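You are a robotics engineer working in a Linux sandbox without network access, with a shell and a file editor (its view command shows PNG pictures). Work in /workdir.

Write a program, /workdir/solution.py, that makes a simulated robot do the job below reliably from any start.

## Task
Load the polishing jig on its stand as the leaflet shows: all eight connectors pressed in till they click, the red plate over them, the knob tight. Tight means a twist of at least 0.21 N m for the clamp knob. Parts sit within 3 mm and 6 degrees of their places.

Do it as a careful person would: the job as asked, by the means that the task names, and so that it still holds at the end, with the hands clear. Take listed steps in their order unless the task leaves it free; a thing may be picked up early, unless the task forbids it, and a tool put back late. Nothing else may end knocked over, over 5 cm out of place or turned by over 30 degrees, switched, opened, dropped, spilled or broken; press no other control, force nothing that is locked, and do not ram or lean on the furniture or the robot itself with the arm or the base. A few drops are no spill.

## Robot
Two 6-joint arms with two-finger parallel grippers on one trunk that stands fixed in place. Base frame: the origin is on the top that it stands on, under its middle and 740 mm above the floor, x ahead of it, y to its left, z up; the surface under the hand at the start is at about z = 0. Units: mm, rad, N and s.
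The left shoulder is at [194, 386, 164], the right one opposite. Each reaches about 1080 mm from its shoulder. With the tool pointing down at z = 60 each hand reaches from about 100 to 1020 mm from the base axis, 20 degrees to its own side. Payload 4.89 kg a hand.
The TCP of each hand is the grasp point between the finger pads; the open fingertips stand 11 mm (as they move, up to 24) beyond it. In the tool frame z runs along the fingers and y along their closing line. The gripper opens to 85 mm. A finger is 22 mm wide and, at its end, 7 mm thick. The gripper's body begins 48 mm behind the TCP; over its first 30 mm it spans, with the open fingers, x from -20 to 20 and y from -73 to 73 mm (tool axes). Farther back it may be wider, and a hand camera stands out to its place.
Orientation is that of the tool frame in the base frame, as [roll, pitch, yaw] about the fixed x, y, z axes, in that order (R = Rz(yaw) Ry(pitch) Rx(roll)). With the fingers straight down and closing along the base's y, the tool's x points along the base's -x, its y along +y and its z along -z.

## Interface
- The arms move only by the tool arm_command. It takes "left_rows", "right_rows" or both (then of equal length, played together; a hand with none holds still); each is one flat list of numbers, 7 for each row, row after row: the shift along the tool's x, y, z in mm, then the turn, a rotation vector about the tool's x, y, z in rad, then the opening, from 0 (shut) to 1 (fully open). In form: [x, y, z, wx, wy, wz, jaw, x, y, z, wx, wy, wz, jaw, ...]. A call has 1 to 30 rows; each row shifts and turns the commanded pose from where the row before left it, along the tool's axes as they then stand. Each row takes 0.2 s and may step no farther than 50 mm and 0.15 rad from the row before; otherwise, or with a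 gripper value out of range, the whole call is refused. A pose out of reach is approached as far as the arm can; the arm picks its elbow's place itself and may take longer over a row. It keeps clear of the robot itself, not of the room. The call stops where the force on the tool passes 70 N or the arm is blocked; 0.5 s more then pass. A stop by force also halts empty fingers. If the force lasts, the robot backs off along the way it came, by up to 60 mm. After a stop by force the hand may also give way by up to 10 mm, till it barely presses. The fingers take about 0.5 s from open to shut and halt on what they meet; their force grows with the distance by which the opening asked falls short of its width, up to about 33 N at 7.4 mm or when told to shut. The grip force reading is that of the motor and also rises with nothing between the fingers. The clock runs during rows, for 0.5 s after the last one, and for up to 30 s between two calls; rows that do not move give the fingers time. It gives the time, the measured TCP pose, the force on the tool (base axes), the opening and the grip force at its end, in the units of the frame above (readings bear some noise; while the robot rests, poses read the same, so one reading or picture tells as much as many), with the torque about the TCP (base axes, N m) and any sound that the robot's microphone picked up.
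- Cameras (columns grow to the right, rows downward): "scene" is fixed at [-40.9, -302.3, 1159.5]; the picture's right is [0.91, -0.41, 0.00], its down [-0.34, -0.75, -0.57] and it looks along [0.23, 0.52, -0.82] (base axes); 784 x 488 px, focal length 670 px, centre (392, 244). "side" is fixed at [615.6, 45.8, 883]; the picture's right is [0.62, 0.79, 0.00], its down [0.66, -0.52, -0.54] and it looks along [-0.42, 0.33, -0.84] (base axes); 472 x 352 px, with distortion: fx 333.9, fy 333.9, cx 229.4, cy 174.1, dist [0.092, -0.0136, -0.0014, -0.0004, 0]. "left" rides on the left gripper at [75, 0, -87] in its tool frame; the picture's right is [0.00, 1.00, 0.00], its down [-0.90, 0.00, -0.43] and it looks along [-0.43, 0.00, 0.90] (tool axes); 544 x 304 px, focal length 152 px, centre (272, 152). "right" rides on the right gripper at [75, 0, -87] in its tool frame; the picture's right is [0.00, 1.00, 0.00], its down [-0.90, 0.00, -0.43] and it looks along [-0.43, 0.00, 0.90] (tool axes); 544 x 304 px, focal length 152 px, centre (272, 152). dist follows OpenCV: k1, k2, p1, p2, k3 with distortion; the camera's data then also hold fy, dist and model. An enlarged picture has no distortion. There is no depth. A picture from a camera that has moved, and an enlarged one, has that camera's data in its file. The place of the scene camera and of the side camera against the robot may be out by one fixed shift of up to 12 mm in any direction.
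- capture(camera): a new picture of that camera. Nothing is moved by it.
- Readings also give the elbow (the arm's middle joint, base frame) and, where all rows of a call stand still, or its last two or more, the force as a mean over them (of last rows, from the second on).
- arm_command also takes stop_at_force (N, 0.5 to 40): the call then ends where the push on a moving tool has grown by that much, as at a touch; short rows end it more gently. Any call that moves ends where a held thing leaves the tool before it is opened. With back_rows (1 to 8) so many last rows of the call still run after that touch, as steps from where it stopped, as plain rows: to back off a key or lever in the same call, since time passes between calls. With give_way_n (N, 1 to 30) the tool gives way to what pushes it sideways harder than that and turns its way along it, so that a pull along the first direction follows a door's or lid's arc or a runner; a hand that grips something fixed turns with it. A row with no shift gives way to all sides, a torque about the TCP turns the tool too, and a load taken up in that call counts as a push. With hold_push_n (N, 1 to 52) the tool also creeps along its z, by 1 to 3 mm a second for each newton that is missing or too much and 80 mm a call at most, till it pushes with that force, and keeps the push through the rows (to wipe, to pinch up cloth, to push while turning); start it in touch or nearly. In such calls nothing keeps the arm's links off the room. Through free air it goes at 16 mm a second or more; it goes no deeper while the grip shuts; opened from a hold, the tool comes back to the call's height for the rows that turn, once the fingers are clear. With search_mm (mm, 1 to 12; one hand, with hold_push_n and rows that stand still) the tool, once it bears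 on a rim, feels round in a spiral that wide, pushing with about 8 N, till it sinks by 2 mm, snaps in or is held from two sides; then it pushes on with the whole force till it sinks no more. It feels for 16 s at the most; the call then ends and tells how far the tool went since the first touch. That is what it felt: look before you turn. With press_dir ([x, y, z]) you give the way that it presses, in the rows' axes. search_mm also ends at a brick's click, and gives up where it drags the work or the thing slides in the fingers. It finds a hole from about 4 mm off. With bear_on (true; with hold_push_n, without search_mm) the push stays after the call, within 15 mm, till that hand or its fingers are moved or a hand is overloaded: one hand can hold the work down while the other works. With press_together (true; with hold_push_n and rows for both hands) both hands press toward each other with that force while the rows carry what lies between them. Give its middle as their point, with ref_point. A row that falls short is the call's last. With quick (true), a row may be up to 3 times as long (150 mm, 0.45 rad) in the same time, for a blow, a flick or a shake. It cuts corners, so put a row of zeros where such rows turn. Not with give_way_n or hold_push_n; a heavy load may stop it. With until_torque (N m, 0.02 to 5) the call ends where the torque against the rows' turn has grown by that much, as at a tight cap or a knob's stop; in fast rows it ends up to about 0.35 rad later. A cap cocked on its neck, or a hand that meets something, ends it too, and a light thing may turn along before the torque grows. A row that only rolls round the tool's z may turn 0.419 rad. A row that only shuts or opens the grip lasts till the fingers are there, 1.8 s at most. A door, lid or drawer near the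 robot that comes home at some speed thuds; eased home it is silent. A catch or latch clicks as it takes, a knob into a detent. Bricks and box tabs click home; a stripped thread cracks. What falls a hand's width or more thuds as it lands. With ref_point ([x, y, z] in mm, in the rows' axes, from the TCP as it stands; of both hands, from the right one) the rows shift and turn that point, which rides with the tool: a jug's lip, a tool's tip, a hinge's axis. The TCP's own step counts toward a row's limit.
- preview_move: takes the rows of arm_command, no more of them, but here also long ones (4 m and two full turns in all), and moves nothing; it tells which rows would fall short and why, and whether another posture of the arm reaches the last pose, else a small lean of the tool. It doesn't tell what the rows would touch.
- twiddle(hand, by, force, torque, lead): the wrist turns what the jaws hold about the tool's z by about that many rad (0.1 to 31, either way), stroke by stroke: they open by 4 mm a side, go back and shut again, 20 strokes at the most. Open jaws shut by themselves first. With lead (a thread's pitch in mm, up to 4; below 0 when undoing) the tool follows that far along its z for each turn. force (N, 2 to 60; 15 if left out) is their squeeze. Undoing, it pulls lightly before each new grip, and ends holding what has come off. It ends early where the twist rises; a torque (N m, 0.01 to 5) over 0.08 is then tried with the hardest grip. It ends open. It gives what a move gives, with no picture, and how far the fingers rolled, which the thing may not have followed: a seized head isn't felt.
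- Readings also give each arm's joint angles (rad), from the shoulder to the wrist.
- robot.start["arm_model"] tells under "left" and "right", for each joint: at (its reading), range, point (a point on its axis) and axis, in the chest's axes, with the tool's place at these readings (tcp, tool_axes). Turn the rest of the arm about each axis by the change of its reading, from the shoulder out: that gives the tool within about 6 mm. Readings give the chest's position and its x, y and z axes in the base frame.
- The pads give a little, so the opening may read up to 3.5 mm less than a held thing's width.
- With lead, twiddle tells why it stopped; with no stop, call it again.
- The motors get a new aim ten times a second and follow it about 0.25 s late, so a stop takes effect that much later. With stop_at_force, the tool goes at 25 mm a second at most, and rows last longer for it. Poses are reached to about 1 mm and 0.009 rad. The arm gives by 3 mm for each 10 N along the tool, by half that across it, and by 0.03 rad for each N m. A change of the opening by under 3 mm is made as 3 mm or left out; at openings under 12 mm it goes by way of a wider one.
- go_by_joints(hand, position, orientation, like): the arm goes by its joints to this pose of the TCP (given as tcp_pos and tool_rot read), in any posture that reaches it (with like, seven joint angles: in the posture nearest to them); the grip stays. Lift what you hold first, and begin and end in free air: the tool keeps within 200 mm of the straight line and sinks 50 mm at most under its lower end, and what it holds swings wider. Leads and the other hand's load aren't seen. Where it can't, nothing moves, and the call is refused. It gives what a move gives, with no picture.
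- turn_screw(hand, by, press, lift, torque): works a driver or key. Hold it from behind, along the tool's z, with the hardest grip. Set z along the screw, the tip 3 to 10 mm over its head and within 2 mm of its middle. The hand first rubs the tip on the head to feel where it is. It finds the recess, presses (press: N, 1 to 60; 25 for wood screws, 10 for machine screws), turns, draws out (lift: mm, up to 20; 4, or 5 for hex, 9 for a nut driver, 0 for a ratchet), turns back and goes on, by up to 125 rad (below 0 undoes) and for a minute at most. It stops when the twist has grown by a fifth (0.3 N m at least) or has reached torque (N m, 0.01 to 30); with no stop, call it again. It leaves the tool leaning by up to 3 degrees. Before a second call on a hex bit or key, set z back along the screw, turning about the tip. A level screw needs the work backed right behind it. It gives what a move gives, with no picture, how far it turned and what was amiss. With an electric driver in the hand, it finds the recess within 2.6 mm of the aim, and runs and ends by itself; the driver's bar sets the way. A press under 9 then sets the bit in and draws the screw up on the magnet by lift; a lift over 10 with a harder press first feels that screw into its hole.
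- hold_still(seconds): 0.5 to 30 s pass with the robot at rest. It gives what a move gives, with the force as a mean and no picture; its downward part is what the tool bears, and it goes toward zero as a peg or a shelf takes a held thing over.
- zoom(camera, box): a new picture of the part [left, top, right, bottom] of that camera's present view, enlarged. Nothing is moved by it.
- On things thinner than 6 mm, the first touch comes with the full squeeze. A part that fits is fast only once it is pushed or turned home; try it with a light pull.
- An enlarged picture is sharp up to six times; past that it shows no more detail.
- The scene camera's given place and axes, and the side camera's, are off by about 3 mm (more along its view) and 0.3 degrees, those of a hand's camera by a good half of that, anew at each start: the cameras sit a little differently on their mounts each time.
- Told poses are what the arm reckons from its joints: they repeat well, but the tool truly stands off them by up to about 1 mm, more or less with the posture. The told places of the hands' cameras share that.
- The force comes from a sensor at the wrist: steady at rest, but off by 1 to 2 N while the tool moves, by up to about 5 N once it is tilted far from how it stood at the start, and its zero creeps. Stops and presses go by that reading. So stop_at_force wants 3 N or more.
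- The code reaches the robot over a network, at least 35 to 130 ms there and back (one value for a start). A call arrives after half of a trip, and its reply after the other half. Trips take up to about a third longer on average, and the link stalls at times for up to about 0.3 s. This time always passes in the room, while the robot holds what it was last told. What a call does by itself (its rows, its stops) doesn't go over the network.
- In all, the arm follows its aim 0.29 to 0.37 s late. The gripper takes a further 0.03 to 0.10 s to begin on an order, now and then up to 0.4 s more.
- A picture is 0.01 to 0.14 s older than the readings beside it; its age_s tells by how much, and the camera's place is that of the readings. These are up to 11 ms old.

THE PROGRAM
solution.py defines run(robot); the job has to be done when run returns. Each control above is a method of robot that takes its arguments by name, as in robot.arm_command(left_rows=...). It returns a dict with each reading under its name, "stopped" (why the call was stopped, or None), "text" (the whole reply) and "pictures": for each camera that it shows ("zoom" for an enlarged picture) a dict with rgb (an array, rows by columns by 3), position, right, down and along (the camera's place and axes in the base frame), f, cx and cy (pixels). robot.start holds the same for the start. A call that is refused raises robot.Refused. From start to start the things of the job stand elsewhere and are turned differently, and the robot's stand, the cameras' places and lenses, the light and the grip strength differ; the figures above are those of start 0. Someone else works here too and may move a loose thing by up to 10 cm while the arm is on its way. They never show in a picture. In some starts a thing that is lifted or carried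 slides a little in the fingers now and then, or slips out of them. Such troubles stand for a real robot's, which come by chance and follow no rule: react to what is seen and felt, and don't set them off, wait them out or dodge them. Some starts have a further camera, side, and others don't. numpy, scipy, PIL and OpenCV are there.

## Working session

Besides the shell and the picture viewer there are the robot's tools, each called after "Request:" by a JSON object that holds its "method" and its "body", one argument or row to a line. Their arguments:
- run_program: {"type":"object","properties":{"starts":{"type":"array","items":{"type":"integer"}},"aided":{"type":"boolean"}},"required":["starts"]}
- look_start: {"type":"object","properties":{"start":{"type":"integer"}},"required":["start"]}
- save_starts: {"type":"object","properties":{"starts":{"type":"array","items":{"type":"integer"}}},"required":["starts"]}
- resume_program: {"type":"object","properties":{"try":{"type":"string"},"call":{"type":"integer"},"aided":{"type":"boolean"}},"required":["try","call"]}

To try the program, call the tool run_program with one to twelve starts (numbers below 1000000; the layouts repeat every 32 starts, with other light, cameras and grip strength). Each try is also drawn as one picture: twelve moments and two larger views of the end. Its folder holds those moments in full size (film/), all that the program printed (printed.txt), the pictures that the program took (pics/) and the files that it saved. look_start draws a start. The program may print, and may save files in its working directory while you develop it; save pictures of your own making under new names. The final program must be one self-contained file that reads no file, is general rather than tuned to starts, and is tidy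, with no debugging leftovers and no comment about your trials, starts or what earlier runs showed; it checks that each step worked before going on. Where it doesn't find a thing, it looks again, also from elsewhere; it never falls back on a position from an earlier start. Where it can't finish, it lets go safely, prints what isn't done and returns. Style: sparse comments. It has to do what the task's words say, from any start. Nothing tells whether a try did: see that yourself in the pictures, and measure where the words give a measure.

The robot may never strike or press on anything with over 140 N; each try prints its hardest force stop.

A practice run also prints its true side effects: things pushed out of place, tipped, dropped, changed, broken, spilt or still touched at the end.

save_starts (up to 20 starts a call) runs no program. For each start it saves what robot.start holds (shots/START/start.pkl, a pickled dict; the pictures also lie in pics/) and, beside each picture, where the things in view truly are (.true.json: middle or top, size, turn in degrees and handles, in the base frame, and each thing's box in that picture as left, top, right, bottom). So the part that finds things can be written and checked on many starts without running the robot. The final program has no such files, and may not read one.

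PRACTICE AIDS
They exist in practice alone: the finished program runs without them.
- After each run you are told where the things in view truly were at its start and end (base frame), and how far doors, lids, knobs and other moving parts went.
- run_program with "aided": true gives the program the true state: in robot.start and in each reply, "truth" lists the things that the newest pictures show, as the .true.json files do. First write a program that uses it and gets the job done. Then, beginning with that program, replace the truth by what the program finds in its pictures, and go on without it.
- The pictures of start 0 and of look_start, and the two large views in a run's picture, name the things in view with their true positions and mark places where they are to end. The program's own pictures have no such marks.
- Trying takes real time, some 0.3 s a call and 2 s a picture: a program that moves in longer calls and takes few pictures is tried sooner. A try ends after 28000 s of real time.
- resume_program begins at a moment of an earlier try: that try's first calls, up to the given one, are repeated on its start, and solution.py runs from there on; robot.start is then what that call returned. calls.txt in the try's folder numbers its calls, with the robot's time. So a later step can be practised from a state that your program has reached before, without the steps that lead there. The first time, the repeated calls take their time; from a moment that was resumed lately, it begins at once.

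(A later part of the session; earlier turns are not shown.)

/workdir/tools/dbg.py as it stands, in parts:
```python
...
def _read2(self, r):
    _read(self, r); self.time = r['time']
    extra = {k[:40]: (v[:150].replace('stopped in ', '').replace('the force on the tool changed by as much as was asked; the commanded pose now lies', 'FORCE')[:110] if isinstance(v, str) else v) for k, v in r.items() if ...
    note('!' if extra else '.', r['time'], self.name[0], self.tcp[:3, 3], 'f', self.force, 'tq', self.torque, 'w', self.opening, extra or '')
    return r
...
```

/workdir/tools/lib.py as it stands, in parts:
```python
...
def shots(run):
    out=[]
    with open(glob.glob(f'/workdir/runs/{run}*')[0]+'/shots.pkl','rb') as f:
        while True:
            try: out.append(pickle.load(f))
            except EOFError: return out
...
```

```bash
cd /workdir && sed -i "s/not k.startswith(('left_'/not k.startswith(('hardest', 'stops so', 'left_'/" tools/dbg.py && for s in 3 9 22 26; do echo == $s; grep "blocked" runs/016_start$s/log.txt | head -3 | cut -c1-330; done; grep TRUTH runs/016_start3/log.txt | grep -o "('connector', \[276[^)]*)"; grep -B1 "left the tool" runs/016_start3/log.txt | cut -c1-330; for s in 7 4 0; do grep -A1 'in hand plate\|PLAN.*None' runs/016_start$s/log.txt | grep -v '^\. \|^--' | tail -4 | cut -c1-150; grep -v '^\. ' runs/016_start$s/log.txt | tail -3 | cut -c1-100; done; echo; tail -32 runs/016_start12/log.txt | cut -c1-190; grep 'PLAN\|in hand' runs/016_start12/log.txt | tail -3
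```

```text
== 3
! 274.8 l [142.7 661.1 321.1] f [-0.60 0.20 -0.30] tq [-0.04 -0.05 -0.01] w 13.9 {'stopped': 'row 13 (left hand): the arm was blocked (upper arm on something outside); the commanded pose is now the measur', 'hardest press of base, trunk or arm so f': '102 N', 'stops so far': 1}
== 9
! 244.7 l [135.8 658.0 320.5] f [0.40 1.00 0.10] tq [-0.15 0.05 0.01] w 13.9 {'stopped': 'row 14 (left hand): the arm was blocked (upper arm on something outside); the commanded pose is now the measur', 'hardest press of base, trunk or arm so f': '77 N', 'stops so far': 1}
! 252.8 l [129.4 676.9 320.0] f [0.10 0.60 -0.20] tq [-0.10 0.04 0.00] w 13.9 {'stopped': 'row 6 (left hand): the arm was blocked (upper arm on something outside); the commanded pose is now the measure', 'hardest press of base, trunk or arm so f': '79 N', 'stops so far': 2}
! 260.8 l [141.9 645.2 321.3] f [0.70 0.50 -0.20] tq [-0.08 0.10 0.00] w 13.9 {'stopped': 'row 4 (left hand): the arm was blocked (upper arm on something outside); the commanded pose is now the measure', 'hardest press of base, trunk or arm so f': '79 N', 'stops so far': 3}
== 22
! 291.1 l [140.2 663.0 320.5] f [1.10 0.60 0.20] tq [-0.09 0.14 0.02] w 14.0 {'stopped': 'row 14 (left hand): the arm was blocked (upper arm on something outside); the commanded pose is now the measur', 'hardest press of base, trunk or arm so f': '70 N', 'stops so far': 1}
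! 365.3 l [118.2 699.7 319.9] f [0.60 1.20 0.60] tq [-0.17 0.08 0.04] w 14.0 {'stopped': 'row 4 (left hand): the arm was blocked (upper arm on something outside); the commanded pose is now the measure', 'hardest press of base, trunk or arm so f': '80 N', 'stops so far': 2}
! 498.6 l [139.4 665.1 321.0] f [1.60 0.10 -0.20] tq [-0.02 0.22 0.03] w 14.0 {'stopped': 'row 15 (left hand): the arm was blocked (upper arm on something outside); the commanded pose is now the measur', 'hardest press of base, trunk or arm so f': '80 N', 'stops so far': 3}
== 26
! 212.5 l [124.3 688.0 320.8] f [0.00 0.30 -0.30] tq [-0.04 0.00 -0.01] w 14.1 {'stopped': 'row 15 (left hand): the arm was blocked (upper arm on something outside); the commanded pose is now the measur', 'hardest press of base, trunk or arm so f': '77 N', 'stops so far': 1}
! 220.4 l [137.9 655.2 320.8] f [0.20 -0.20 -0.50] tq [0.04 0.03 0.00] w 14.1 {'stopped': 'row 5 (left hand): the arm was blocked (upper arm on something outside); the commanded pose is now the measure', 'hardest press of base, trunk or arm so f': '77 N', 'stops so far': 2}
! 239.6 l [111.2 715.3 318.9] f [-0.20 -0.20 0.00] tq [0.05 -0.02 -0.01] w 14.1 {'stopped': 'row 3 (left hand): the arm was blocked (upper arm on something outside); the commanded pose is now the measure', 'hardest press of base, trunk or arm so f': '77 N', 'stops so far': 3}
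('connector', [276.0, 338.0, 28.0], 1.0, 0)
. 49.0 l [226.7 702.1 56.9] f [0.20 -0.20 -4.00] tq [0.03 0.05 -0.01] w 18.0 
! 50.6 l [226.9 701.7 150.0] f [0.30 0.00 -0.80] tq [0.01 0.05 -0.02] w 0.0 {'stopped': 'row 5 (left hand): the held thing left the tool; the commanded pose is now the measured one'}
--
  in hand connector 24 [0.53 0.21 -0.20 1.25 1.16 -0.13] 0.56 68 true [0.52 0.53 0.37] yaw -0 tilt 2
! 364.0 l [275.6 352.4 147.9] f [-1.00 -0.40 0.00] tq [0.05 -0.13 -0.01] w 0.0 {'stopped': 'row 22 (left hand): the held thing left the tool; the commanded pose is now the measured one', 'heard': 'thud', 'hardest press of base, trunk or arm so f': '102 N', 'stops so far': 1}
PLAN left None 13 -> None 13 lean 0.0 cost 0.02 0.02
PLAN left None 14 -> None 8 lean 0.0 cost 0.0 0.01
  in hand plate 49 [-0.43 -0.07 -0.07 -0.02 0.28 -0.23] 0.99 174 true [0.35 -0.22 0.64] yaw 45 tilt 1
  in hand plate 50 [-0.45 -0.08 -0.11 -0.01 0.38 -0.20] 0.95 165 true [-0.40 0.29 0.48] yaw 45 tilt 0
  pressed 0.0 0.0 left [-0.99 -0.55 25.2] []
  match plate 51 [304.9 420.9 56.2 y-0.1 t0.0] sc 0.20 n 142
REAL 613.99
PLAN right None 15 -> None 3 lean 0.0 cost 0.01 0.01
PLAN right None 17 -> None 17 lean 0.0 cost 0.0 0.0
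  in hand plate 61 [0.22 0.06 -0.13 -0.12 0.11 -0.25] 0.97 176 true [0.17 -0.12 0.33] yaw -45 tilt 0
  in hand plate 62 [0.24 0.03 -0.18 -0.10 0.33 -1.51] 0.65 164 true [0.17 -0.78 -0.56] yaw -37 tilt 0
  pressed 0.0 0.0 left [1.02 0.30 30.5] []
  match plate 63 [201.8 -192.2 55.7 y-44.2 t0.0] sc 0.13 n 157
REAL 630.4
PLAN left None 7 -> None 7 lean 0.0 cost 0.0 0.0
PLAN left None 13 -> None 7 lean 0.0 cost 0.0 0.0
  in hand plate 48 [-0.24 0.13 0.15 -0.20 0.29 2.48] 0.66 171 true [0.18 -0.29 0.80] yaw -9 tilt 0
  in hand plate 49 [-0.19 0.12 -0.10 -0.11 0.31 1.85] 0.62 167 true [-0.24 0.28 1.57] yaw -9 tilt 0
  pressed 0.0 0.0 left [0.57 0.12 30.3] []
  match plate 50 [305.0 326.0 56.8 y1.4 t0.0] sc 0.14 n 161
REAL 588.12

  in hand connector 41 [0.36 -0.45 0.31 0.02 0.18 0.01] 1.0 19 true [0.66 0.00 0.29] yaw 0 tilt 0
. 499.7 l [340.9 393.0 144.8] f [-1.20 0.30 1.00] tq [0.02 -0.24 0.07] w 9.0 
. 500.8 l [340.7 392.8 144.9] f [-1.16 0.37 0.95] tq [0.01 -0.26 0.08] w 9.0 
  match jig 42 [301.8 420.9 22.5 y90.0 t0.0] sc 0.91 n 475
. 502.2 l [340.7 392.8 144.8] f [-1.16 0.37 0.92] tq [0.03 -0.24 0.07] w 9.0 
  in hand connector 43 [-0.05 -0.18 -0.08 -0.04 -0.70 -0.04] 0.77 22 true [0.79 -0.35 0.55] yaw 0 tilt 0
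! 504.9 l [341.5 392.6 106.7] f [-1.00 -0.10 -1.50] tq [0.11 -0.27 0.03] w 5.1 {'stopped': "row 10 (left hand): FORCE on the row's line, as far along as t"}
! 507.5 l [343.0 392.3 89.5] f [-0.60 -1.50 22.5] tq [0.05 0.17 0.04] w 5.9 {'heard': 'snap'}
. 508.7 l [342.8 392.4 85.8] f [0.90 -1.80 23.7] tq [-0.04 0.09 0.10] w 6.2 
. 509.8 l [342.5 392.3 83.2] f [0.60 -2.10 23.2] tq [0.01 0.09 0.07] w 6.2 
. 510.8 l [342.3 392.5 80.1] f [0.90 -2.00 23.4] tq [-0.03 0.17 0.09] w 6.6 
. 511.8 l [342.6 392.4 77.8] f [-0.30 -2.90 23.2] tq [0.10 0.18 0.00] w 6.6 
. 512.8 l [342.3 392.7 76.0] f [0.60 -2.70 28.0] tq [-0.03 0.11 0.10] w 9.0 
. 513.8 l [342.5 392.7 75.7] f [-0.60 -2.70 33.9] tq [0.01 0.17 0.07] w 9.0 
. 514.8 l [342.6 392.8 75.5] f [-1.60 -2.60 38.0] tq [-0.01 0.21 0.08] w 9.0 
. 515.8 l [342.5 392.7 75.5] f [1.50 -0.40 34.3] tq [0.09 0.12 0.04] w 9.0 
. 516.8 l [342.5 392.8 75.5] f [1.30 -3.50 37.5] tq [0.02 0.19 0.06] w 9.0 
. 517.8 l [342.5 392.8 75.5] f [1.50 -3.30 37.5] tq [0.00 0.24 0.10] w 9.0 
. 519.0 l [342.5 392.8 75.5] f [-1.90 -1.20 24.9] tq [0.02 0.12 0.09] w 9.0 
  pressed 0.0 0.0 left [0.67 0.35 6.75] []
. 520.0 l [342.8 392.4 75.2] f [-3.60 -1.90 35.4] tq [0.01 0.30 0.09] w 9.0 
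. 521.2 l [342.9 392.4 75.1] f [-0.30 -4.00 44.8] tq [0.01 0.28 0.06] w 9.0 
. 522.2 l [343.0 392.3 75.0] f [-1.00 -0.90 51.4] tq [0.06 0.36 0.05] w 9.0 
. 523.2 l [343.3 392.3 74.7] f [0.20 -1.80 60.9] tq [0.05 0.48 0.05] w 9.0 
. 524.2 l [343.7 392.3 74.3] f [1.30 -2.70 67.6] tq [0.02 0.55 0.06] w 9.0 
! 525.4 l [344.2 392.3 74.3] f [-0.50 0.00 5.90] tq [0.06 -0.02 0.06] w 9.0 {'stopped': 'row 1 (left hand): the force on the tool passed its limit at 70 N (the readings are from after the st
! 527.3 l [346.0 392.6 73.4] f [-1.60 -3.00 55.7] tq [-0.04 0.58 0.07] w 9.0 {'stops so far': '1, the hardest at 70 N'}
! 528.5 l [346.1 392.5 73.2] f [2.50 -2.30 63.9] tq [-0.04 0.64 0.08] w 9.0 {'stops so far': '1, the hardest at 70 N'}
! 529.5 l [346.1 392.6 73.1] f [4.00 -3.10 70.3] tq [-0.07 0.66 0.08] w 9.0 {'stops so far': '1, the hardest at 70 N'}
! 531.6 l [345.7 392.5 73.6] f [-1.30 0.00 4.60] tq [0.02 -0.02 0.06] w 9.0 {'stops so far': '1, the hardest at 70 N'}
  pressed on [4.27 0.15 4.35] []
REAL 641.02
PLAN left 2 1 -> 5 1 lean 0.65 cost 0.37 0.45
  in hand connector 41 [0.36 -0.45 0.31 0.02 0.18 0.01] 1.0 19 true [0.66 0.00 0.29] yaw 0 tilt 0
  in hand connector 43 [-0.05 -0.18 -0.08 -0.04 -0.70 -0.04] 0.77 22 true [0.79 -0.35 0.55] yaw 0 tilt 0
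```

```bash
cd /workdir && python3 - <<'E'
import sys; sys.path.insert(0,'tools')
from lib import *
from PIL import Image
a=shots('016_start17'); b=shots('016_start3'); c=shots('016_start4')
ims=[a[6]['rgb'],a[7]['rgb'],b[-2]['rgb'],b[-1]['rgb'],c[-2]['rgb'],c[-1]['rgb']]
Image.fromarray(np.vstack([np.hstack(ims[k:k+2]) for k in range(0,6,2)])).save('out/k.png')
E
awk '($1=="."||$1=="!") && $2>38 && $2<62' runs/016_start17/log.txt | cut -c1-110; ls runs/016_start17/film
```

```text
. 42.9 r [10.0 -258.7 48.0] f [0.30 1.00 -0.80] tq [-0.16 0.02 0.01] w 30.4 
. 43.7 r [10.1 -258.8 43.8] f [-0.10 0.80 -0.50] tq [-0.10 -0.01 0.02] w 30.4 
. 44.8 r [10.2 -258.8 43.9] f [0.42 0.92 0.00] tq [-0.18 -0.05 -0.04] w 17.6 
. 45.9 r [10.2 -258.8 43.9] f [0.49 1.01 0.03] tq [-0.10 -0.04 0.04] w 17.6 
. 47.3 r [10.1 -259.2 56.5] f [-0.20 0.90 -4.70] tq [-0.11 -0.01 0.01] w 17.6 
. 49.0 r [9.80 -259.2 149.6] f [0.40 1.30 -5.20] tq [-0.23 0.05 -0.01] w 17.2 
. 50.0 r [9.80 -259.3 149.8] f [0.21 1.25 -4.92] tq [-0.26 0.04 -0.01] w 17.2 
. 52.9 r [197.0 -191.9 149.7] f [-0.40 1.10 -4.50] tq [-0.18 -0.05 0.02] w 17.2 
. 54.0 r [196.7 -191.9 149.7] f [-0.47 0.98 -4.45] tq [-0.17 -0.07 0.03] w 17.2 
. 57.8 r [196.7 -191.7 79.3] f [-1.10 2.50 -1.80] tq [-0.18 0.04 -0.05] w 17.2 
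. 58.9 r [196.4 -190.9 76.3] f [-1.70 5.70 -1.30] tq [-0.11 0.11 -0.11] w 17.2 
. 59.7 r [195.8 -190.5 74.7] f [-3.40 8.80 2.30] tq [0.02 -0.06 -0.13] w 17.2 
. 60.6 r [195.7 -190.3 73.1] f [-4.90 8.40 3.60] tq [0.06 -0.16 -0.14] w 17.2 
. 61.5 r [195.8 -190.2 72.8] f [-4.30 6.70 6.80] tq [0.01 -0.19 -0.15] w 17.2 
00_0s.png
01_13s.png
02_21s.png
03_43s.png
04_54s.png
05_70s.png
06_82s.png
07_98s.png
08_109s.png
09_129s.png
10_143s.png
11_161s.png
```

View /workdir/out/k.png

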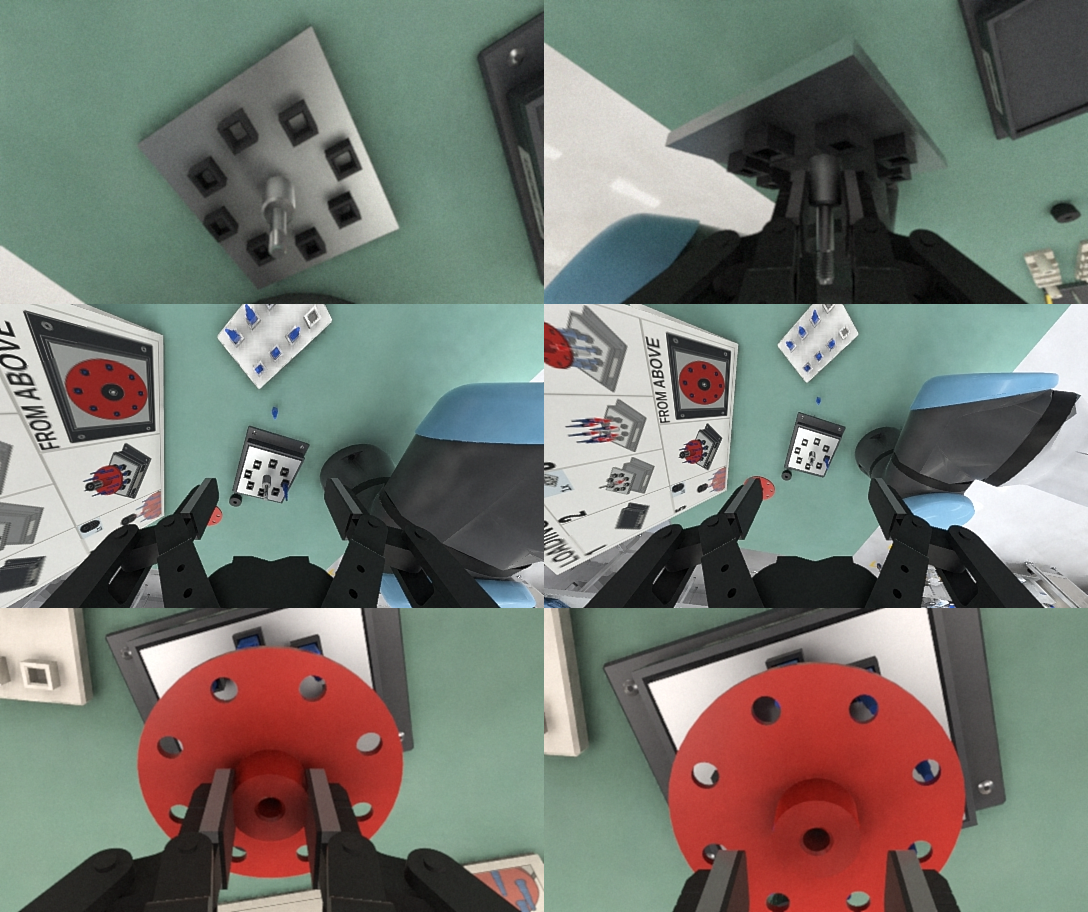

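```bash
cd /workdir && ls && wc -l src/*.py && cat src/00_head.py src/10_shapes.py src/15_parts.py
```

```text
__pycache__
build.sh
exp1.py
exp2.py
out
pics
runs
shim.py
shots
solution.py
src
start0
tools
   76 src/00_head.py
   83 src/10_shapes.py
   43 src/15_parts.py
  165 src/20_fit.py
  121 src/30_find.py
  286 src/40_hand.py
   82 src/50_plan.py
  168 src/60_bench.py
  234 src/70_job.py
 1258 total
"""Loads the polishing jig: jig on its stand, eight connectors, the red plate, the knob."""
from dataclasses import dataclass
from functools import cached_property, lru_cache
from itertools import product

import cv2
import numpy as np
from scipy.ndimage import distance_transform_edt
from scipy.spatial.transform import Rotation

PI = np.pi
inv, norm = np.linalg.inv, np.linalg.norm


def wrap(angle, period=2 * PI):
    return (angle + period / 2) % period - period / 2


def turn(vector):
    return Rotation.from_rotvec(vector).as_matrix()


def pose(position, rotation=np.eye(3)):
    T = np.eye(4)
    T[:3, :3], T[:3, 3] = rotation, position
    return T


def upright(x, y, z, yaw=0.0):
    return pose([x, y, z], turn([0, 0, yaw]))


def downward(x, y, z, yaw, lean=0.0):
    """A tool pose with the fingers down, then leant about their closing line, camera side up."""
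    return pose([x, y, z], turn([0, 0, yaw]) @ turn([PI, 0, 0]) @ turn([0, lean, 0]))


def angles_of(tool):
    return np.arctan2(tool[0, 1], -tool[1, 1]), np.arctan2(tool[2, 0], -tool[2, 2])


def apply(T, points):
    return np.asarray(points, float) @ T[:3, :3].T + T[:3, 3]


def yaw_of(T):
    return np.arctan2(T[1, 0], T[0, 0])


def tilt_of(T):
    return np.arccos(min(1.0, abs(T[2, 2])))


def nudged(T, step):
    """T shifted by step[:3] and turned about its own origin by step[3:], in the outer axes."""
    return pose(T[:3, 3] + step[:3], turn(step[3:]) @ T[:3, :3])


def shifted(T, x=0.0, y=0.0, z=0.0):
    return pose(T[:3, 3] + [x, y, z], T[:3, :3])


def step_between(A, B):
    return np.r_[B[:3, 3] - A[:3, 3], Rotation.from_matrix(B[:3, :3] @ A[:3, :3].T).as_rotvec()]


def gap(A, B):
    return norm(A[:2, 3] - B[:2, 3])


class Failed(Exception):
    pass


class Setback(Failed):
    """Something went wrong that another try may mend."""


# ---------------------------------------------------------------- shapes

MAT, DARK, METAL, WHITE, RED, BLUE, BLACK, UNKNOWN, HOLE = range(9)
COLOURS = np.array([[115, 160, 135], [55, 55, 60], [150, 150, 150], [210, 210, 205],
                    [190, 45, 40], [40, 75, 170], [10, 10, 10], [0, 0, 0]], float)


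def box(sx, sy, z0, z1, colour, at=(0, 0)):
    ring = np.array([[1, 1], [-1, 1], [-1, -1], [1, -1]]) * [sx / 2, sy / 2] + at
    return np.c_[ring, np.full(4, z0)], np.c_[ring, np.full(4, z1)], colour


def rod(diameter, z0, z1, colour, at=(0, 0), top=None):
    n = 12 if diameter < 12 else 24 if diameter < 50 else 48
    angles = np.arange(n) * 2 * PI / n
    ring = np.c_[np.cos(angles), np.sin(angles)] / (1 + np.cos(PI / n))
    return (np.c_[ring * diameter + at, np.full(n, z0)],
            np.c_[ring * (top or diameter) + at, np.full(n, z1)], colour)


def spread(ends, spacing):
    along = ends[:, 1] - ends[:, 0]
    length = norm(along, axis=1)
    count = np.maximum(1, np.round(length / spacing)).astype(int)
    edge = np.repeat(np.arange(len(ends)), count)
    share = np.concatenate([(np.arange(n) + 0.5) / n for n in count])
    return ends[edge, 0] + along[edge] * share[:, None], (along / length[:, None])[edge]


class Shape:
    """Convex solids of one colour each; those coloured HOLE are cut out of the others."""

    def __init__(self, *solids):
        normals, offsets, self.first, ends, faces, rims = [], [], [], [], [], []
        for low, high, colour in solids:
            n, k = len(low), len(normals)
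            self.first.append(k)
            sides = np.cross(np.roll(low, -1, 0) - low, high - low)
            sides /= norm(sides, axis=1)[:, None]
            normals += [*sides, [0, 0, -1], [0, 0, 1]]
            offsets += [*(sides * low).sum(1), -low[0, 2], high[0, 2]]
            for i in range(n):
                j = (i + 1) % n
                ends += [(low[i], low[j]), (high[i], high[j]), (low[j], high[j])]
                faces += [(k + i, k + n), (k + i, k + n + 1), (k + i, k + j)]
                rims += [colour == HOLE] * 3
        self.normals, self.offsets = np.array(normals, float), np.array(offsets, float)
        self.ends, self.faces, self.rims = np.array(ends), np.array(faces), np.array(rims)
        self.colours = np.array([s[2] for s in solids])
        self.corners = self.ends[:, 0]

    @cached_property
    def skeleton(self):
        """Points along the edges, about 2 mm apart."""
        points = spread(self.ends[~self.rims], 2)[0]
        return points[np.unique(np.rint(points / 1.5), axis=0, return_index=True)[1]]

    def distance(self, points):
        """How near the nearest of the points comes; below 0 inside."""
        outside = np.maximum.reduceat(self.normals @ points.T - self.offsets[:, None], self.first)
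        return outside[self.colours != HOLE].min(initial=np.inf)

    def cast(self, eye, rays):
        """Depth and colour of the first surface along each ray."""
        slope = rays @ self.normals.T + 1e-12
        depth = (self.offsets - self.normals @ eye) / slope
        enter = np.maximum.reduceat(np.where(slope < 0, depth, -np.inf), self.first, axis=1)
        leave = np.minimum.reduceat(np.where(slope > 0, depth, np.inf), self.first, axis=1)
        solid = self.colours != HOLE
        start = enter[:, solid]
        for h in np.flatnonzero(~solid):
            inside = (enter[:, [h]] <= start + 1e-3) & (start < leave[:, [h]])
            start = np.where(inside, leave[:, [h]], start)
        start = np.where((start < leave[:, solid] - 1e-3) & (start > 0), start, np.inf)
        return start.min(1), self.colours[solid][start.argmin(1)]

    def outline(self, eye, spacing):
        """Points on the edges that may bound a colour as seen from eye, with their directions."""
        facing = self.normals @ eye > self.offsets
        turning = facing[self.faces[:, 0]] != facing[self.faces[:, 1]]
        return spread(self.ends[turning | self.rims], spacing)


# ---------------------------------------------------------------- the parts

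EIGHT = tuple(range(8))
PORTS = [(40 * np.cos(k * PI / 4), 40 * np.sin(k * PI / 4)) for k in EIGHT]
SOCKETS = [(x, y) for y in (24, -24) for x in (-45, -15, 15, 45)]
STAND_FLOOR, STAND_TOP = 22.0, 30.3
PORT_FLOOR, PORT_TOP, POST_TOP, STUD_TOP = 8.0, 18.0, 33.0, 69.0
SOCKET_FLOOR, SOCKET_TOP = 16.0, 25.0
FERRULE, BODY, CONNECTOR_LENGTH = 2.8, 25.0, 55.0
HUB_TOP, KNOB_TOP, PITCH = 22.0, 20.3, 1.25


def connector_solids(at=(0, 0), z=0.0):
    return [box(9, 7.7, z + FERRULE, z + BODY, BLUE, at),
            rod(7.1, z + BODY, z + CONNECTOR_LENGTH, BLUE, at, top=3.5)]


@lru_cache
def jig_with(filled):
    # The jig's polished sides mirror the mat, so only its top face makes an outline.
    return Shape(box(120, 104, 7.5, PORT_FLOOR, METAL), rod(18, PORT_FLOOR, POST_TOP, METAL),
                 rod(8, POST_TOP, STUD_TOP, METAL),
                 *[box(15.4, 14.4, PORT_FLOOR, PORT_TOP, DARK, p) for p in PORTS],
                 *[box(9.4, 8.4, PORT_FLOOR, PORT_TOP, HOLE, PORTS[k]) for k in EIGHT if k not in filled],
                 *[solid for k in filled for solid in connector_solids(PORTS[k], PORT_FLOOR)])


@lru_cache
def holder_with(filled):
    return Shape(box(131.6, 87.8, 0, 15.5, WHITE),
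                 *[box(16, 14.6, 15.5, SOCKET_TOP, WHITE, p) for p in SOCKETS],
                 *[solid for k in filled for solid in connector_solids(SOCKETS[k], SOCKET_FLOOR)])


STAND = Shape(box(175.3, 126.6, 0, 6, DARK), box(131.4, 115.6, 6, STAND_TOP, DARK),
              box(121.2, 105.2, STAND_FLOOR, STAND_TOP, HOLE))
PLATE = Shape(rod(102, 0, 4.2, RED), rod(28, 4.2, HUB_TOP, RED),
              *[rod(9.8, 0, 4.2, HOLE, p) for p in PORTS])
KNOB = Shape(rod(30.4, 6.7, KNOB_TOP, DARK), rod(20, 0, 6.7, DARK),
             rod(10.2, KNOB_TOP - 0.1, KNOB_TOP + 0.02, BLACK))
CONNECTOR = Shape(*connector_solids())
```

```bash
cd /workdir && cat src/20_fit.py src/30_find.py
```

```text
# ---------------------------------------------------------------- pictures

class View:
    """A picture with its camera; blind lists the (shape, pose) that hide parts of it."""

    def __init__(self, picture, frame=None, blind=()):
        self.rgb, self.blind = picture["rgb"], list(blind)
        self.f, self.centre = picture["f"], np.array([picture["cx"], picture["cy"]])
        self.frame = told_frame(picture) if frame is None else frame
        self.size = np.array(self.rgb.shape[1::-1])
        self.smooth = cv2.GaussianBlur(self.rgb.astype(np.float32), (0, 0), 0.8)

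    @cached_property
    def maps(self):
        return colour_maps(self.rgb)

    @property
    def eye(self):
        return self.frame[:3, 3]

    def project(self, points):
        local = apply(inv(self.frame), points)
        return self.centre + self.f * local[..., :2] / np.maximum(local[..., 2:], 1e-3)

    def rays(self, pixels):
        local = np.c_[(pixels - self.centre) / self.f, np.ones(len(pixels))]
        return local @ self.frame[:3, :3].T

    def shows(self, pixels, margin=0):
        return ((pixels > margin) & (pixels < self.size - margin)).all(-1)

    def sample(self, pixels, image=None):
        grid = np.clip(pixels - 0.5, -9, 9999).astype(np.float32)
        return cv2.remap(self.smooth if image is None else image, grid[..., 0], grid[..., 1],
                         cv2.INTER_LINEAR, borderMode=cv2.BORDER_REPLICATE)

    def expected(self, pixels, things):
        """The colour that things, standing on the mat, would give at each pixel."""
        rays = self.rays(pixels)
        nearest, seen = np.full(len(rays), np.inf), np.full(len(rays), MAT)
        for shape, T in [*things, *self.blind]:
            depth, colour = shape.cast(apply(inv(T), self.eye), rays @ T[:3, :3])
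            seen = np.where(depth < nearest, colour, seen)
            nearest = np.minimum(depth, nearest)
        return seen, nearest


def told_frame(picture):
    axes = np.c_[picture["right"], picture["down"], picture["along"]]
    return pose(picture["position"], Rotation.from_matrix(axes).as_matrix())


STEP = 0.5


class Edges:
    """Where a shape should show colour borders in a view, and the picture's contrast across them."""

    def __init__(self, view, shape, T, others, reach):
        scale = view.f / apply(inv(view.frame), T[:3, 3])[2]
        points, along = shape.outline(apply(inv(T), view.eye), 5 / scale)
        pixels = view.project(apply(T, points))
        tangent = view.project(apply(T, points + 0.1 * along)) - pixels
        stretch = norm(tangent, axis=1)
        normal = tangent[:, ::-1] * [1, -1] / (stretch[:, None] + 1e-9)
        keep = view.shows(pixels, 4) & (stretch > 0.02 * scale)
        points, pixels, normal = points[keep], pixels[keep], normal[keep]

        across = np.array([-2, -0.1, 0.1, 2])[:, None, None]
        seen, depth = view.expected((pixels + across * normal).reshape(-1, 2), [(shape, T), *others])
        seen, depth = seen.reshape(4, -1), depth.reshape(4, -1)
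        own = apply(inv(view.frame), apply(T, points))[:, 2]
        keep = ((seen[0] == seen[1]) & (seen[2] == seen[3]) & (seen[1] != seen[2])
                & (seen != UNKNOWN).all(0) & (depth[1:3].min(0) > own - 1.5))
        self.view, self.points, self.normal = view, points[keep], normal[keep]
        self.pixels, self.sides = pixels[keep], seen[1:3, keep].T

        change = COLOURS[self.sides[:, 1]] - COLOURS[self.sides[:, 0]]
        black = (self.sides == DARK).any(1, keepdims=True)
        weight = change - np.where(black, 0.5, 0.85) * change.mean(1, keepdims=True)
        weight /= (weight * change).sum(1, keepdims=True)
        self.half = int(max(3, reach * scale) / STEP)
        offsets = np.arange(-self.half - 2, self.half + 3) * STEP
        grid = self.pixels[:, None] + offsets[:, None] * self.normal[:, None]
        aside = self.normal[:, None, ::-1] * [1, -1]
        self.contrast = np.zeros((len(grid), 2 * self.half + 1))
        self.brighter = np.zeros(len(grid))
        if len(grid):
            colour = sum(view.sample(grid + k * aside) for k in (-1.5, 0, 1.5)) / 3
            rise = colour[:, 4:] - colour[:, :-4]
            self.contrast = np.einsum("nkc,nc->nk", rise, weight)
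            self.brighter = np.tanh(rise[:, self.half].mean(1) / 10)

    def shift(self, T):
        return ((self.view.project(apply(T, self.points)) - self.pixels) * self.normal).sum(1)

    def slopes(self, T, axes):
        steps = np.diag([0.1] * 3 + [1e-3] * 3)[axes]
        return np.stack([self.shift(nudged(T, s)) / s.sum() for s in steps], 1)

    def peaks(self):
        """The offset in pixels of the strongest border across each point, and whether it is clear."""
        n = np.arange(len(self.contrast))
        best = self.contrast[:, 1:-1].argmax(1) + 1
        a, b, c = (self.contrast[n, best + k] for k in (-1, 0, 1))
        fine = np.clip(0.5 * (a - c) / np.minimum(a - 2 * b + c, -1e-9), -1, 1)
        return (best + fine - self.half) * STEP, (b > 0.07) & (b >= a) & (b >= c)


@dataclass
class Fit:
    T: np.ndarray
    score: float
    count: int


def fit(views, shape, T, others=(), reach=5.0, swing=0.1, loose=(3, 3, 1, 0, 0, 0.3)):
    """Moves a shape onto its edges in the views, searching reach mm and swing rad round T.

    loose gives how far each of the six ways to move is to be expected (0: not at all);
    score is the share of the shape's edges that were found in the end.
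    """
    loose = np.array(loose, float)
    if reach:
        T = coarse_fit(views, shape, T, others, reach, swing)
    start, axes = T, np.flatnonzero(loose)
    score, count = 0.0, 0
    for width in (2.0, 1.2, 0.8, 0.6):
        edges = [Edges(view, shape, T, others, 0.8) for view in views]
        count = sum(len(e.points) for e in edges)
        if count < 12:
            return Fit(T, 0.0, count)
        offset, clear = (np.concatenate(x) for x in zip(*(e.peaks() for e in edges)))
        # The last unknown is how far bright areas bleed into dark ones.
        slopes = np.vstack([np.c_[e.slopes(T, axes), e.brighter] for e in edges])
        moved = step_between(start, T)
        prior = np.diag(1 / np.r_[loose[axes], 0.3] ** 2)
        step = np.zeros(len(axes) + 1)
        for _ in range(5):
            weight = clear / (1 + ((offset - slopes @ step) / width) ** 2) ** 2
            step = np.linalg.solve(slopes.T * weight @ slopes + prior,
                                   slopes.T * weight @ offset - prior @ np.r_[moved[axes], 0])
        T = nudged(T, np.eye(6)[:, axes] @ step[:-1])
        score = np.mean(clear & (np.abs(offset - slopes @ step) < 1.2))
    return Fit(T, float(score), count)


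def coarse_fit(views, shape, T, others, reach, swing):
    """The shift in x and y and the turn about z, on a grid, that put the most edges on borders."""
    radius = np.abs(shape.corners[:, :2]).max()
    shifts = np.linspace(-reach, reach, 21)
    swings = np.linspace(-swing, swing, 2 * int(min(7, swing * radius / 0.7)) + 1)
    swings -= swings.mean()
    grid = np.stack(np.meshgrid(shifts, shifts, swings), -1).reshape(-1, 3)
    votes = -1e-3 * np.abs(grid).sum(1)
    for view in views:
        edges = Edges(view, shape, T, others, 1.5 * reach + swing * radius)
        if len(edges.points):
            strength = cv2.blur(np.clip(edges.contrast, 0, 0.25), (5, 1))
            index = np.rint(edges.slopes(T, [0, 1, 5]) @ grid.T / STEP).astype(int) + edges.half
            votes += np.take_along_axis(strength, np.clip(index, 0, 2 * edges.half), 1).sum(0)
    dx, dy, dyaw = grid[votes.argmax()]
    return nudged(T, np.array([dx, dy, 0, 0, 0, dyaw]))


# ---------------------------------------------------------------- spotting parts from afar

def ramp(x, low, high):
    return np.clip((x - low) / (high - low), 0, 1)


def colour_maps(rgb):
    """How much each pixel looks like each material, with the mat as the reference for the light."""
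    image = cv2.GaussianBlur(rgb.astype(np.float32), (0, 0), 0.6) + 4
    r, g, b = cv2.split(image)
    green = (g > 1.15 * r) & (g < 2.2 * r) & (g > 0.95 * b) & (g > 70)
    usual = np.median(image[green], 0) if green.mean() > 0.01 else COLOURS[MAT]
    small = cv2.resize(np.dstack([image, np.ones_like(g)]) * green[..., None], None,
                       fx=1 / 8, fy=1 / 8, interpolation=cv2.INTER_AREA)
    small = cv2.GaussianBlur(small, (0, 0), 7)
    local = (small[..., :3] + 0.02 * usual) / (small[..., 3:] + 0.02)
    image = image / cv2.resize(local, g.shape[::-1]) * COLOURS[MAT]
    r, g, b = np.moveaxis(np.log(image), 2, 0)
    light = image.mean(2) / COLOURS[MAT].mean()
    red = ramp(r - g, 0.25, 0.6)
    blue = ramp(b - g, 0.15, 0.4) * ramp(b - r, 0.4, 0.7)
    mat = ramp(g - r, 0.1, 0.22) * ramp(g - b, -0.03, 0.06) * ramp(light, 0.4, 0.55)
    grey = np.clip(1 - red - blue - mat, 0, 1)
    maps = dict(mat=mat, red=red, blue=blue, grey=grey, dark=grey * ramp(-light, -1.0, -0.7),
                pale=grey * ramp(light, 0.7, 1.0), shade=np.log(light))
    return {name: m.astype(np.float32) for name, m in maps.items()}


def circle(radius, n=16, phase=0.0):
    angles = np.arange(n) * 2 * PI / n + phase
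    return radius * np.c_[np.cos(angles), np.sin(angles)]


def patch(sx, sy, n=7):
    x, y = np.meshgrid(np.linspace(-sx / 2, sx / 2, n), np.linspace(-sy / 2, sy / 2, n))
    return np.c_[x.ravel(), y.ravel()]


def border(sx, sy, n=9):
    points = patch(sx, sy, n)
    return points[(np.abs(points) > [sx / 2 - 0.01, sy / 2 - 0.01]).any(1)]


@dataclass
class Part:
    """clues: (map, height, points that should have it, points that shouldn't, worst, best)."""
    name: str
    shape: Shape
    radius: float
    period: float
    yaws: int
    clues: list


NOWHERE = np.zeros((0, 2))
AROUND_PORTS = np.vstack([p + border(11, 10, 3) for p in np.array(PORTS)])
PARTS = {part.name: part for part in [
    Part("stand", STAND, 108, PI, 24, [
        ("dark", 15, patch(160, 110), NOWHERE, 0.4, 0.95),
        ("dark", 12, border(164, 114), border(192, 144), 0.2, 0.9),
        ("mat", 10, border(204, 156), NOWHERE, 0.0, 0.7)]),
    Part("jig", jig_with(()), 80, PI, 24, [
        ("grey", 8, patch(108, 92), NOWHERE, 0.5, 0.9),
        ("mat", 8, border(132, 116), border(110, 94), 0.1, 0.9),
        ("shade", 14, np.vstack([circle(42, 8, PI / 8), circle(22, 8)]), AROUND_PORTS, 0.03, 0.4)]),
    Part("holder", holder_with(EIGHT), 80, PI, 24, [
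        ("pale", 15, np.vstack([patch(120, 8), border(122, 78)]), NOWHERE, 0.2, 0.7),
        ("blue", 36, np.array(SOCKETS), NOWHERE, 0.05, 0.6),
        ("mat", 10, border(150, 106), border(122, 78), 0.1, 0.8)]),
    Part("plate", PLATE, 52, PI / 4, 1, [
        ("red", 4, np.vstack([circle(15), circle(30), circle(46)]), circle(58), 0.4, 0.9),
        ("mat", 2, circle(64), NOWHERE, 0.0, 0.7)]),
    Part("knob", KNOB, 16, 2 * PI, 1, [
        ("dark", 14, np.vstack([circle(5, 6), circle(11)]), NOWHERE, 0.5, 0.95),
        ("shade", 12, circle(23), circle(9), 0.2, 0.8),
        ("mat", 12, circle(26), NOWHERE, 0.1, 0.8)])]}
CELL = 2.5


def plan_grid(low, high, cell):
    xs, ys = (np.arange(a, b, cell) for a, b in zip(low, high))
    return np.stack(np.meshgrid(xs, ys), -1)


def flatten(view, image, grid, z):
    """An image of the view, laid on the level plane at height z; also where the view covers it."""
    pixels = view.project(np.dstack([grid, np.full(grid.shape[:2], z)]))
    return view.sample(pixels, image), view.shows(pixels)


def stencil(plus, minus, yaw):
    half = int(norm(np.vstack([plus, minus]), axis=1).max() / CELL) + 1
    kernel = np.zeros((2 * half + 1,) * 2, np.float32)
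    for points, sign in ((plus, 1), (minus, -1)):
        i, j = (np.rint(points @ turn([0, 0, yaw])[:2, :2].T / CELL).astype(int) + half).T
        np.add.at(kernel, (j, i), sign / max(1, len(points)))
    return kernel


def spot(view, part, low, high, most=3):
    """The likeliest places (score, pose) of a part on the bench between two corners."""
    grid = plan_grid(np.array(low) - part.radius, np.array(high) + part.radius, CELL)
    layers = []
    for name, z, *rest in part.clues:
        layer, covered = flatten(view, view.maps[name], grid, z)
        layers.append((layer * covered, *rest))
    yaws = np.arange(part.yaws) * part.period / part.yaws
    scores = np.ones((len(yaws), *grid.shape[:2]), np.float32)
    for score, yaw in zip(scores, yaws):
        for layer, plus, minus, worst, best in layers:
            value = cv2.filter2D(layer, -1, stencil(plus, minus, yaw), borderType=cv2.BORDER_CONSTANT)
            score *= ramp(value, worst, best) + 0.1 * ramp(value, best, 2 * best - worst)
    top = scores.max(0) * ((grid >= low) & (grid <= high)).all(2)
    found = []
    while len(found) < most and top.max() > 0.03:
        j, i = np.unravel_index(top.argmax(), top.shape)
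        found.append((float(top[j, i]), upright(*grid[j, i], 0, yaws[scores[:, j, i].argmax()])))
        top[norm(grid - grid[j, i], axis=2) < max(40, part.radius)] = 0
    return found
```

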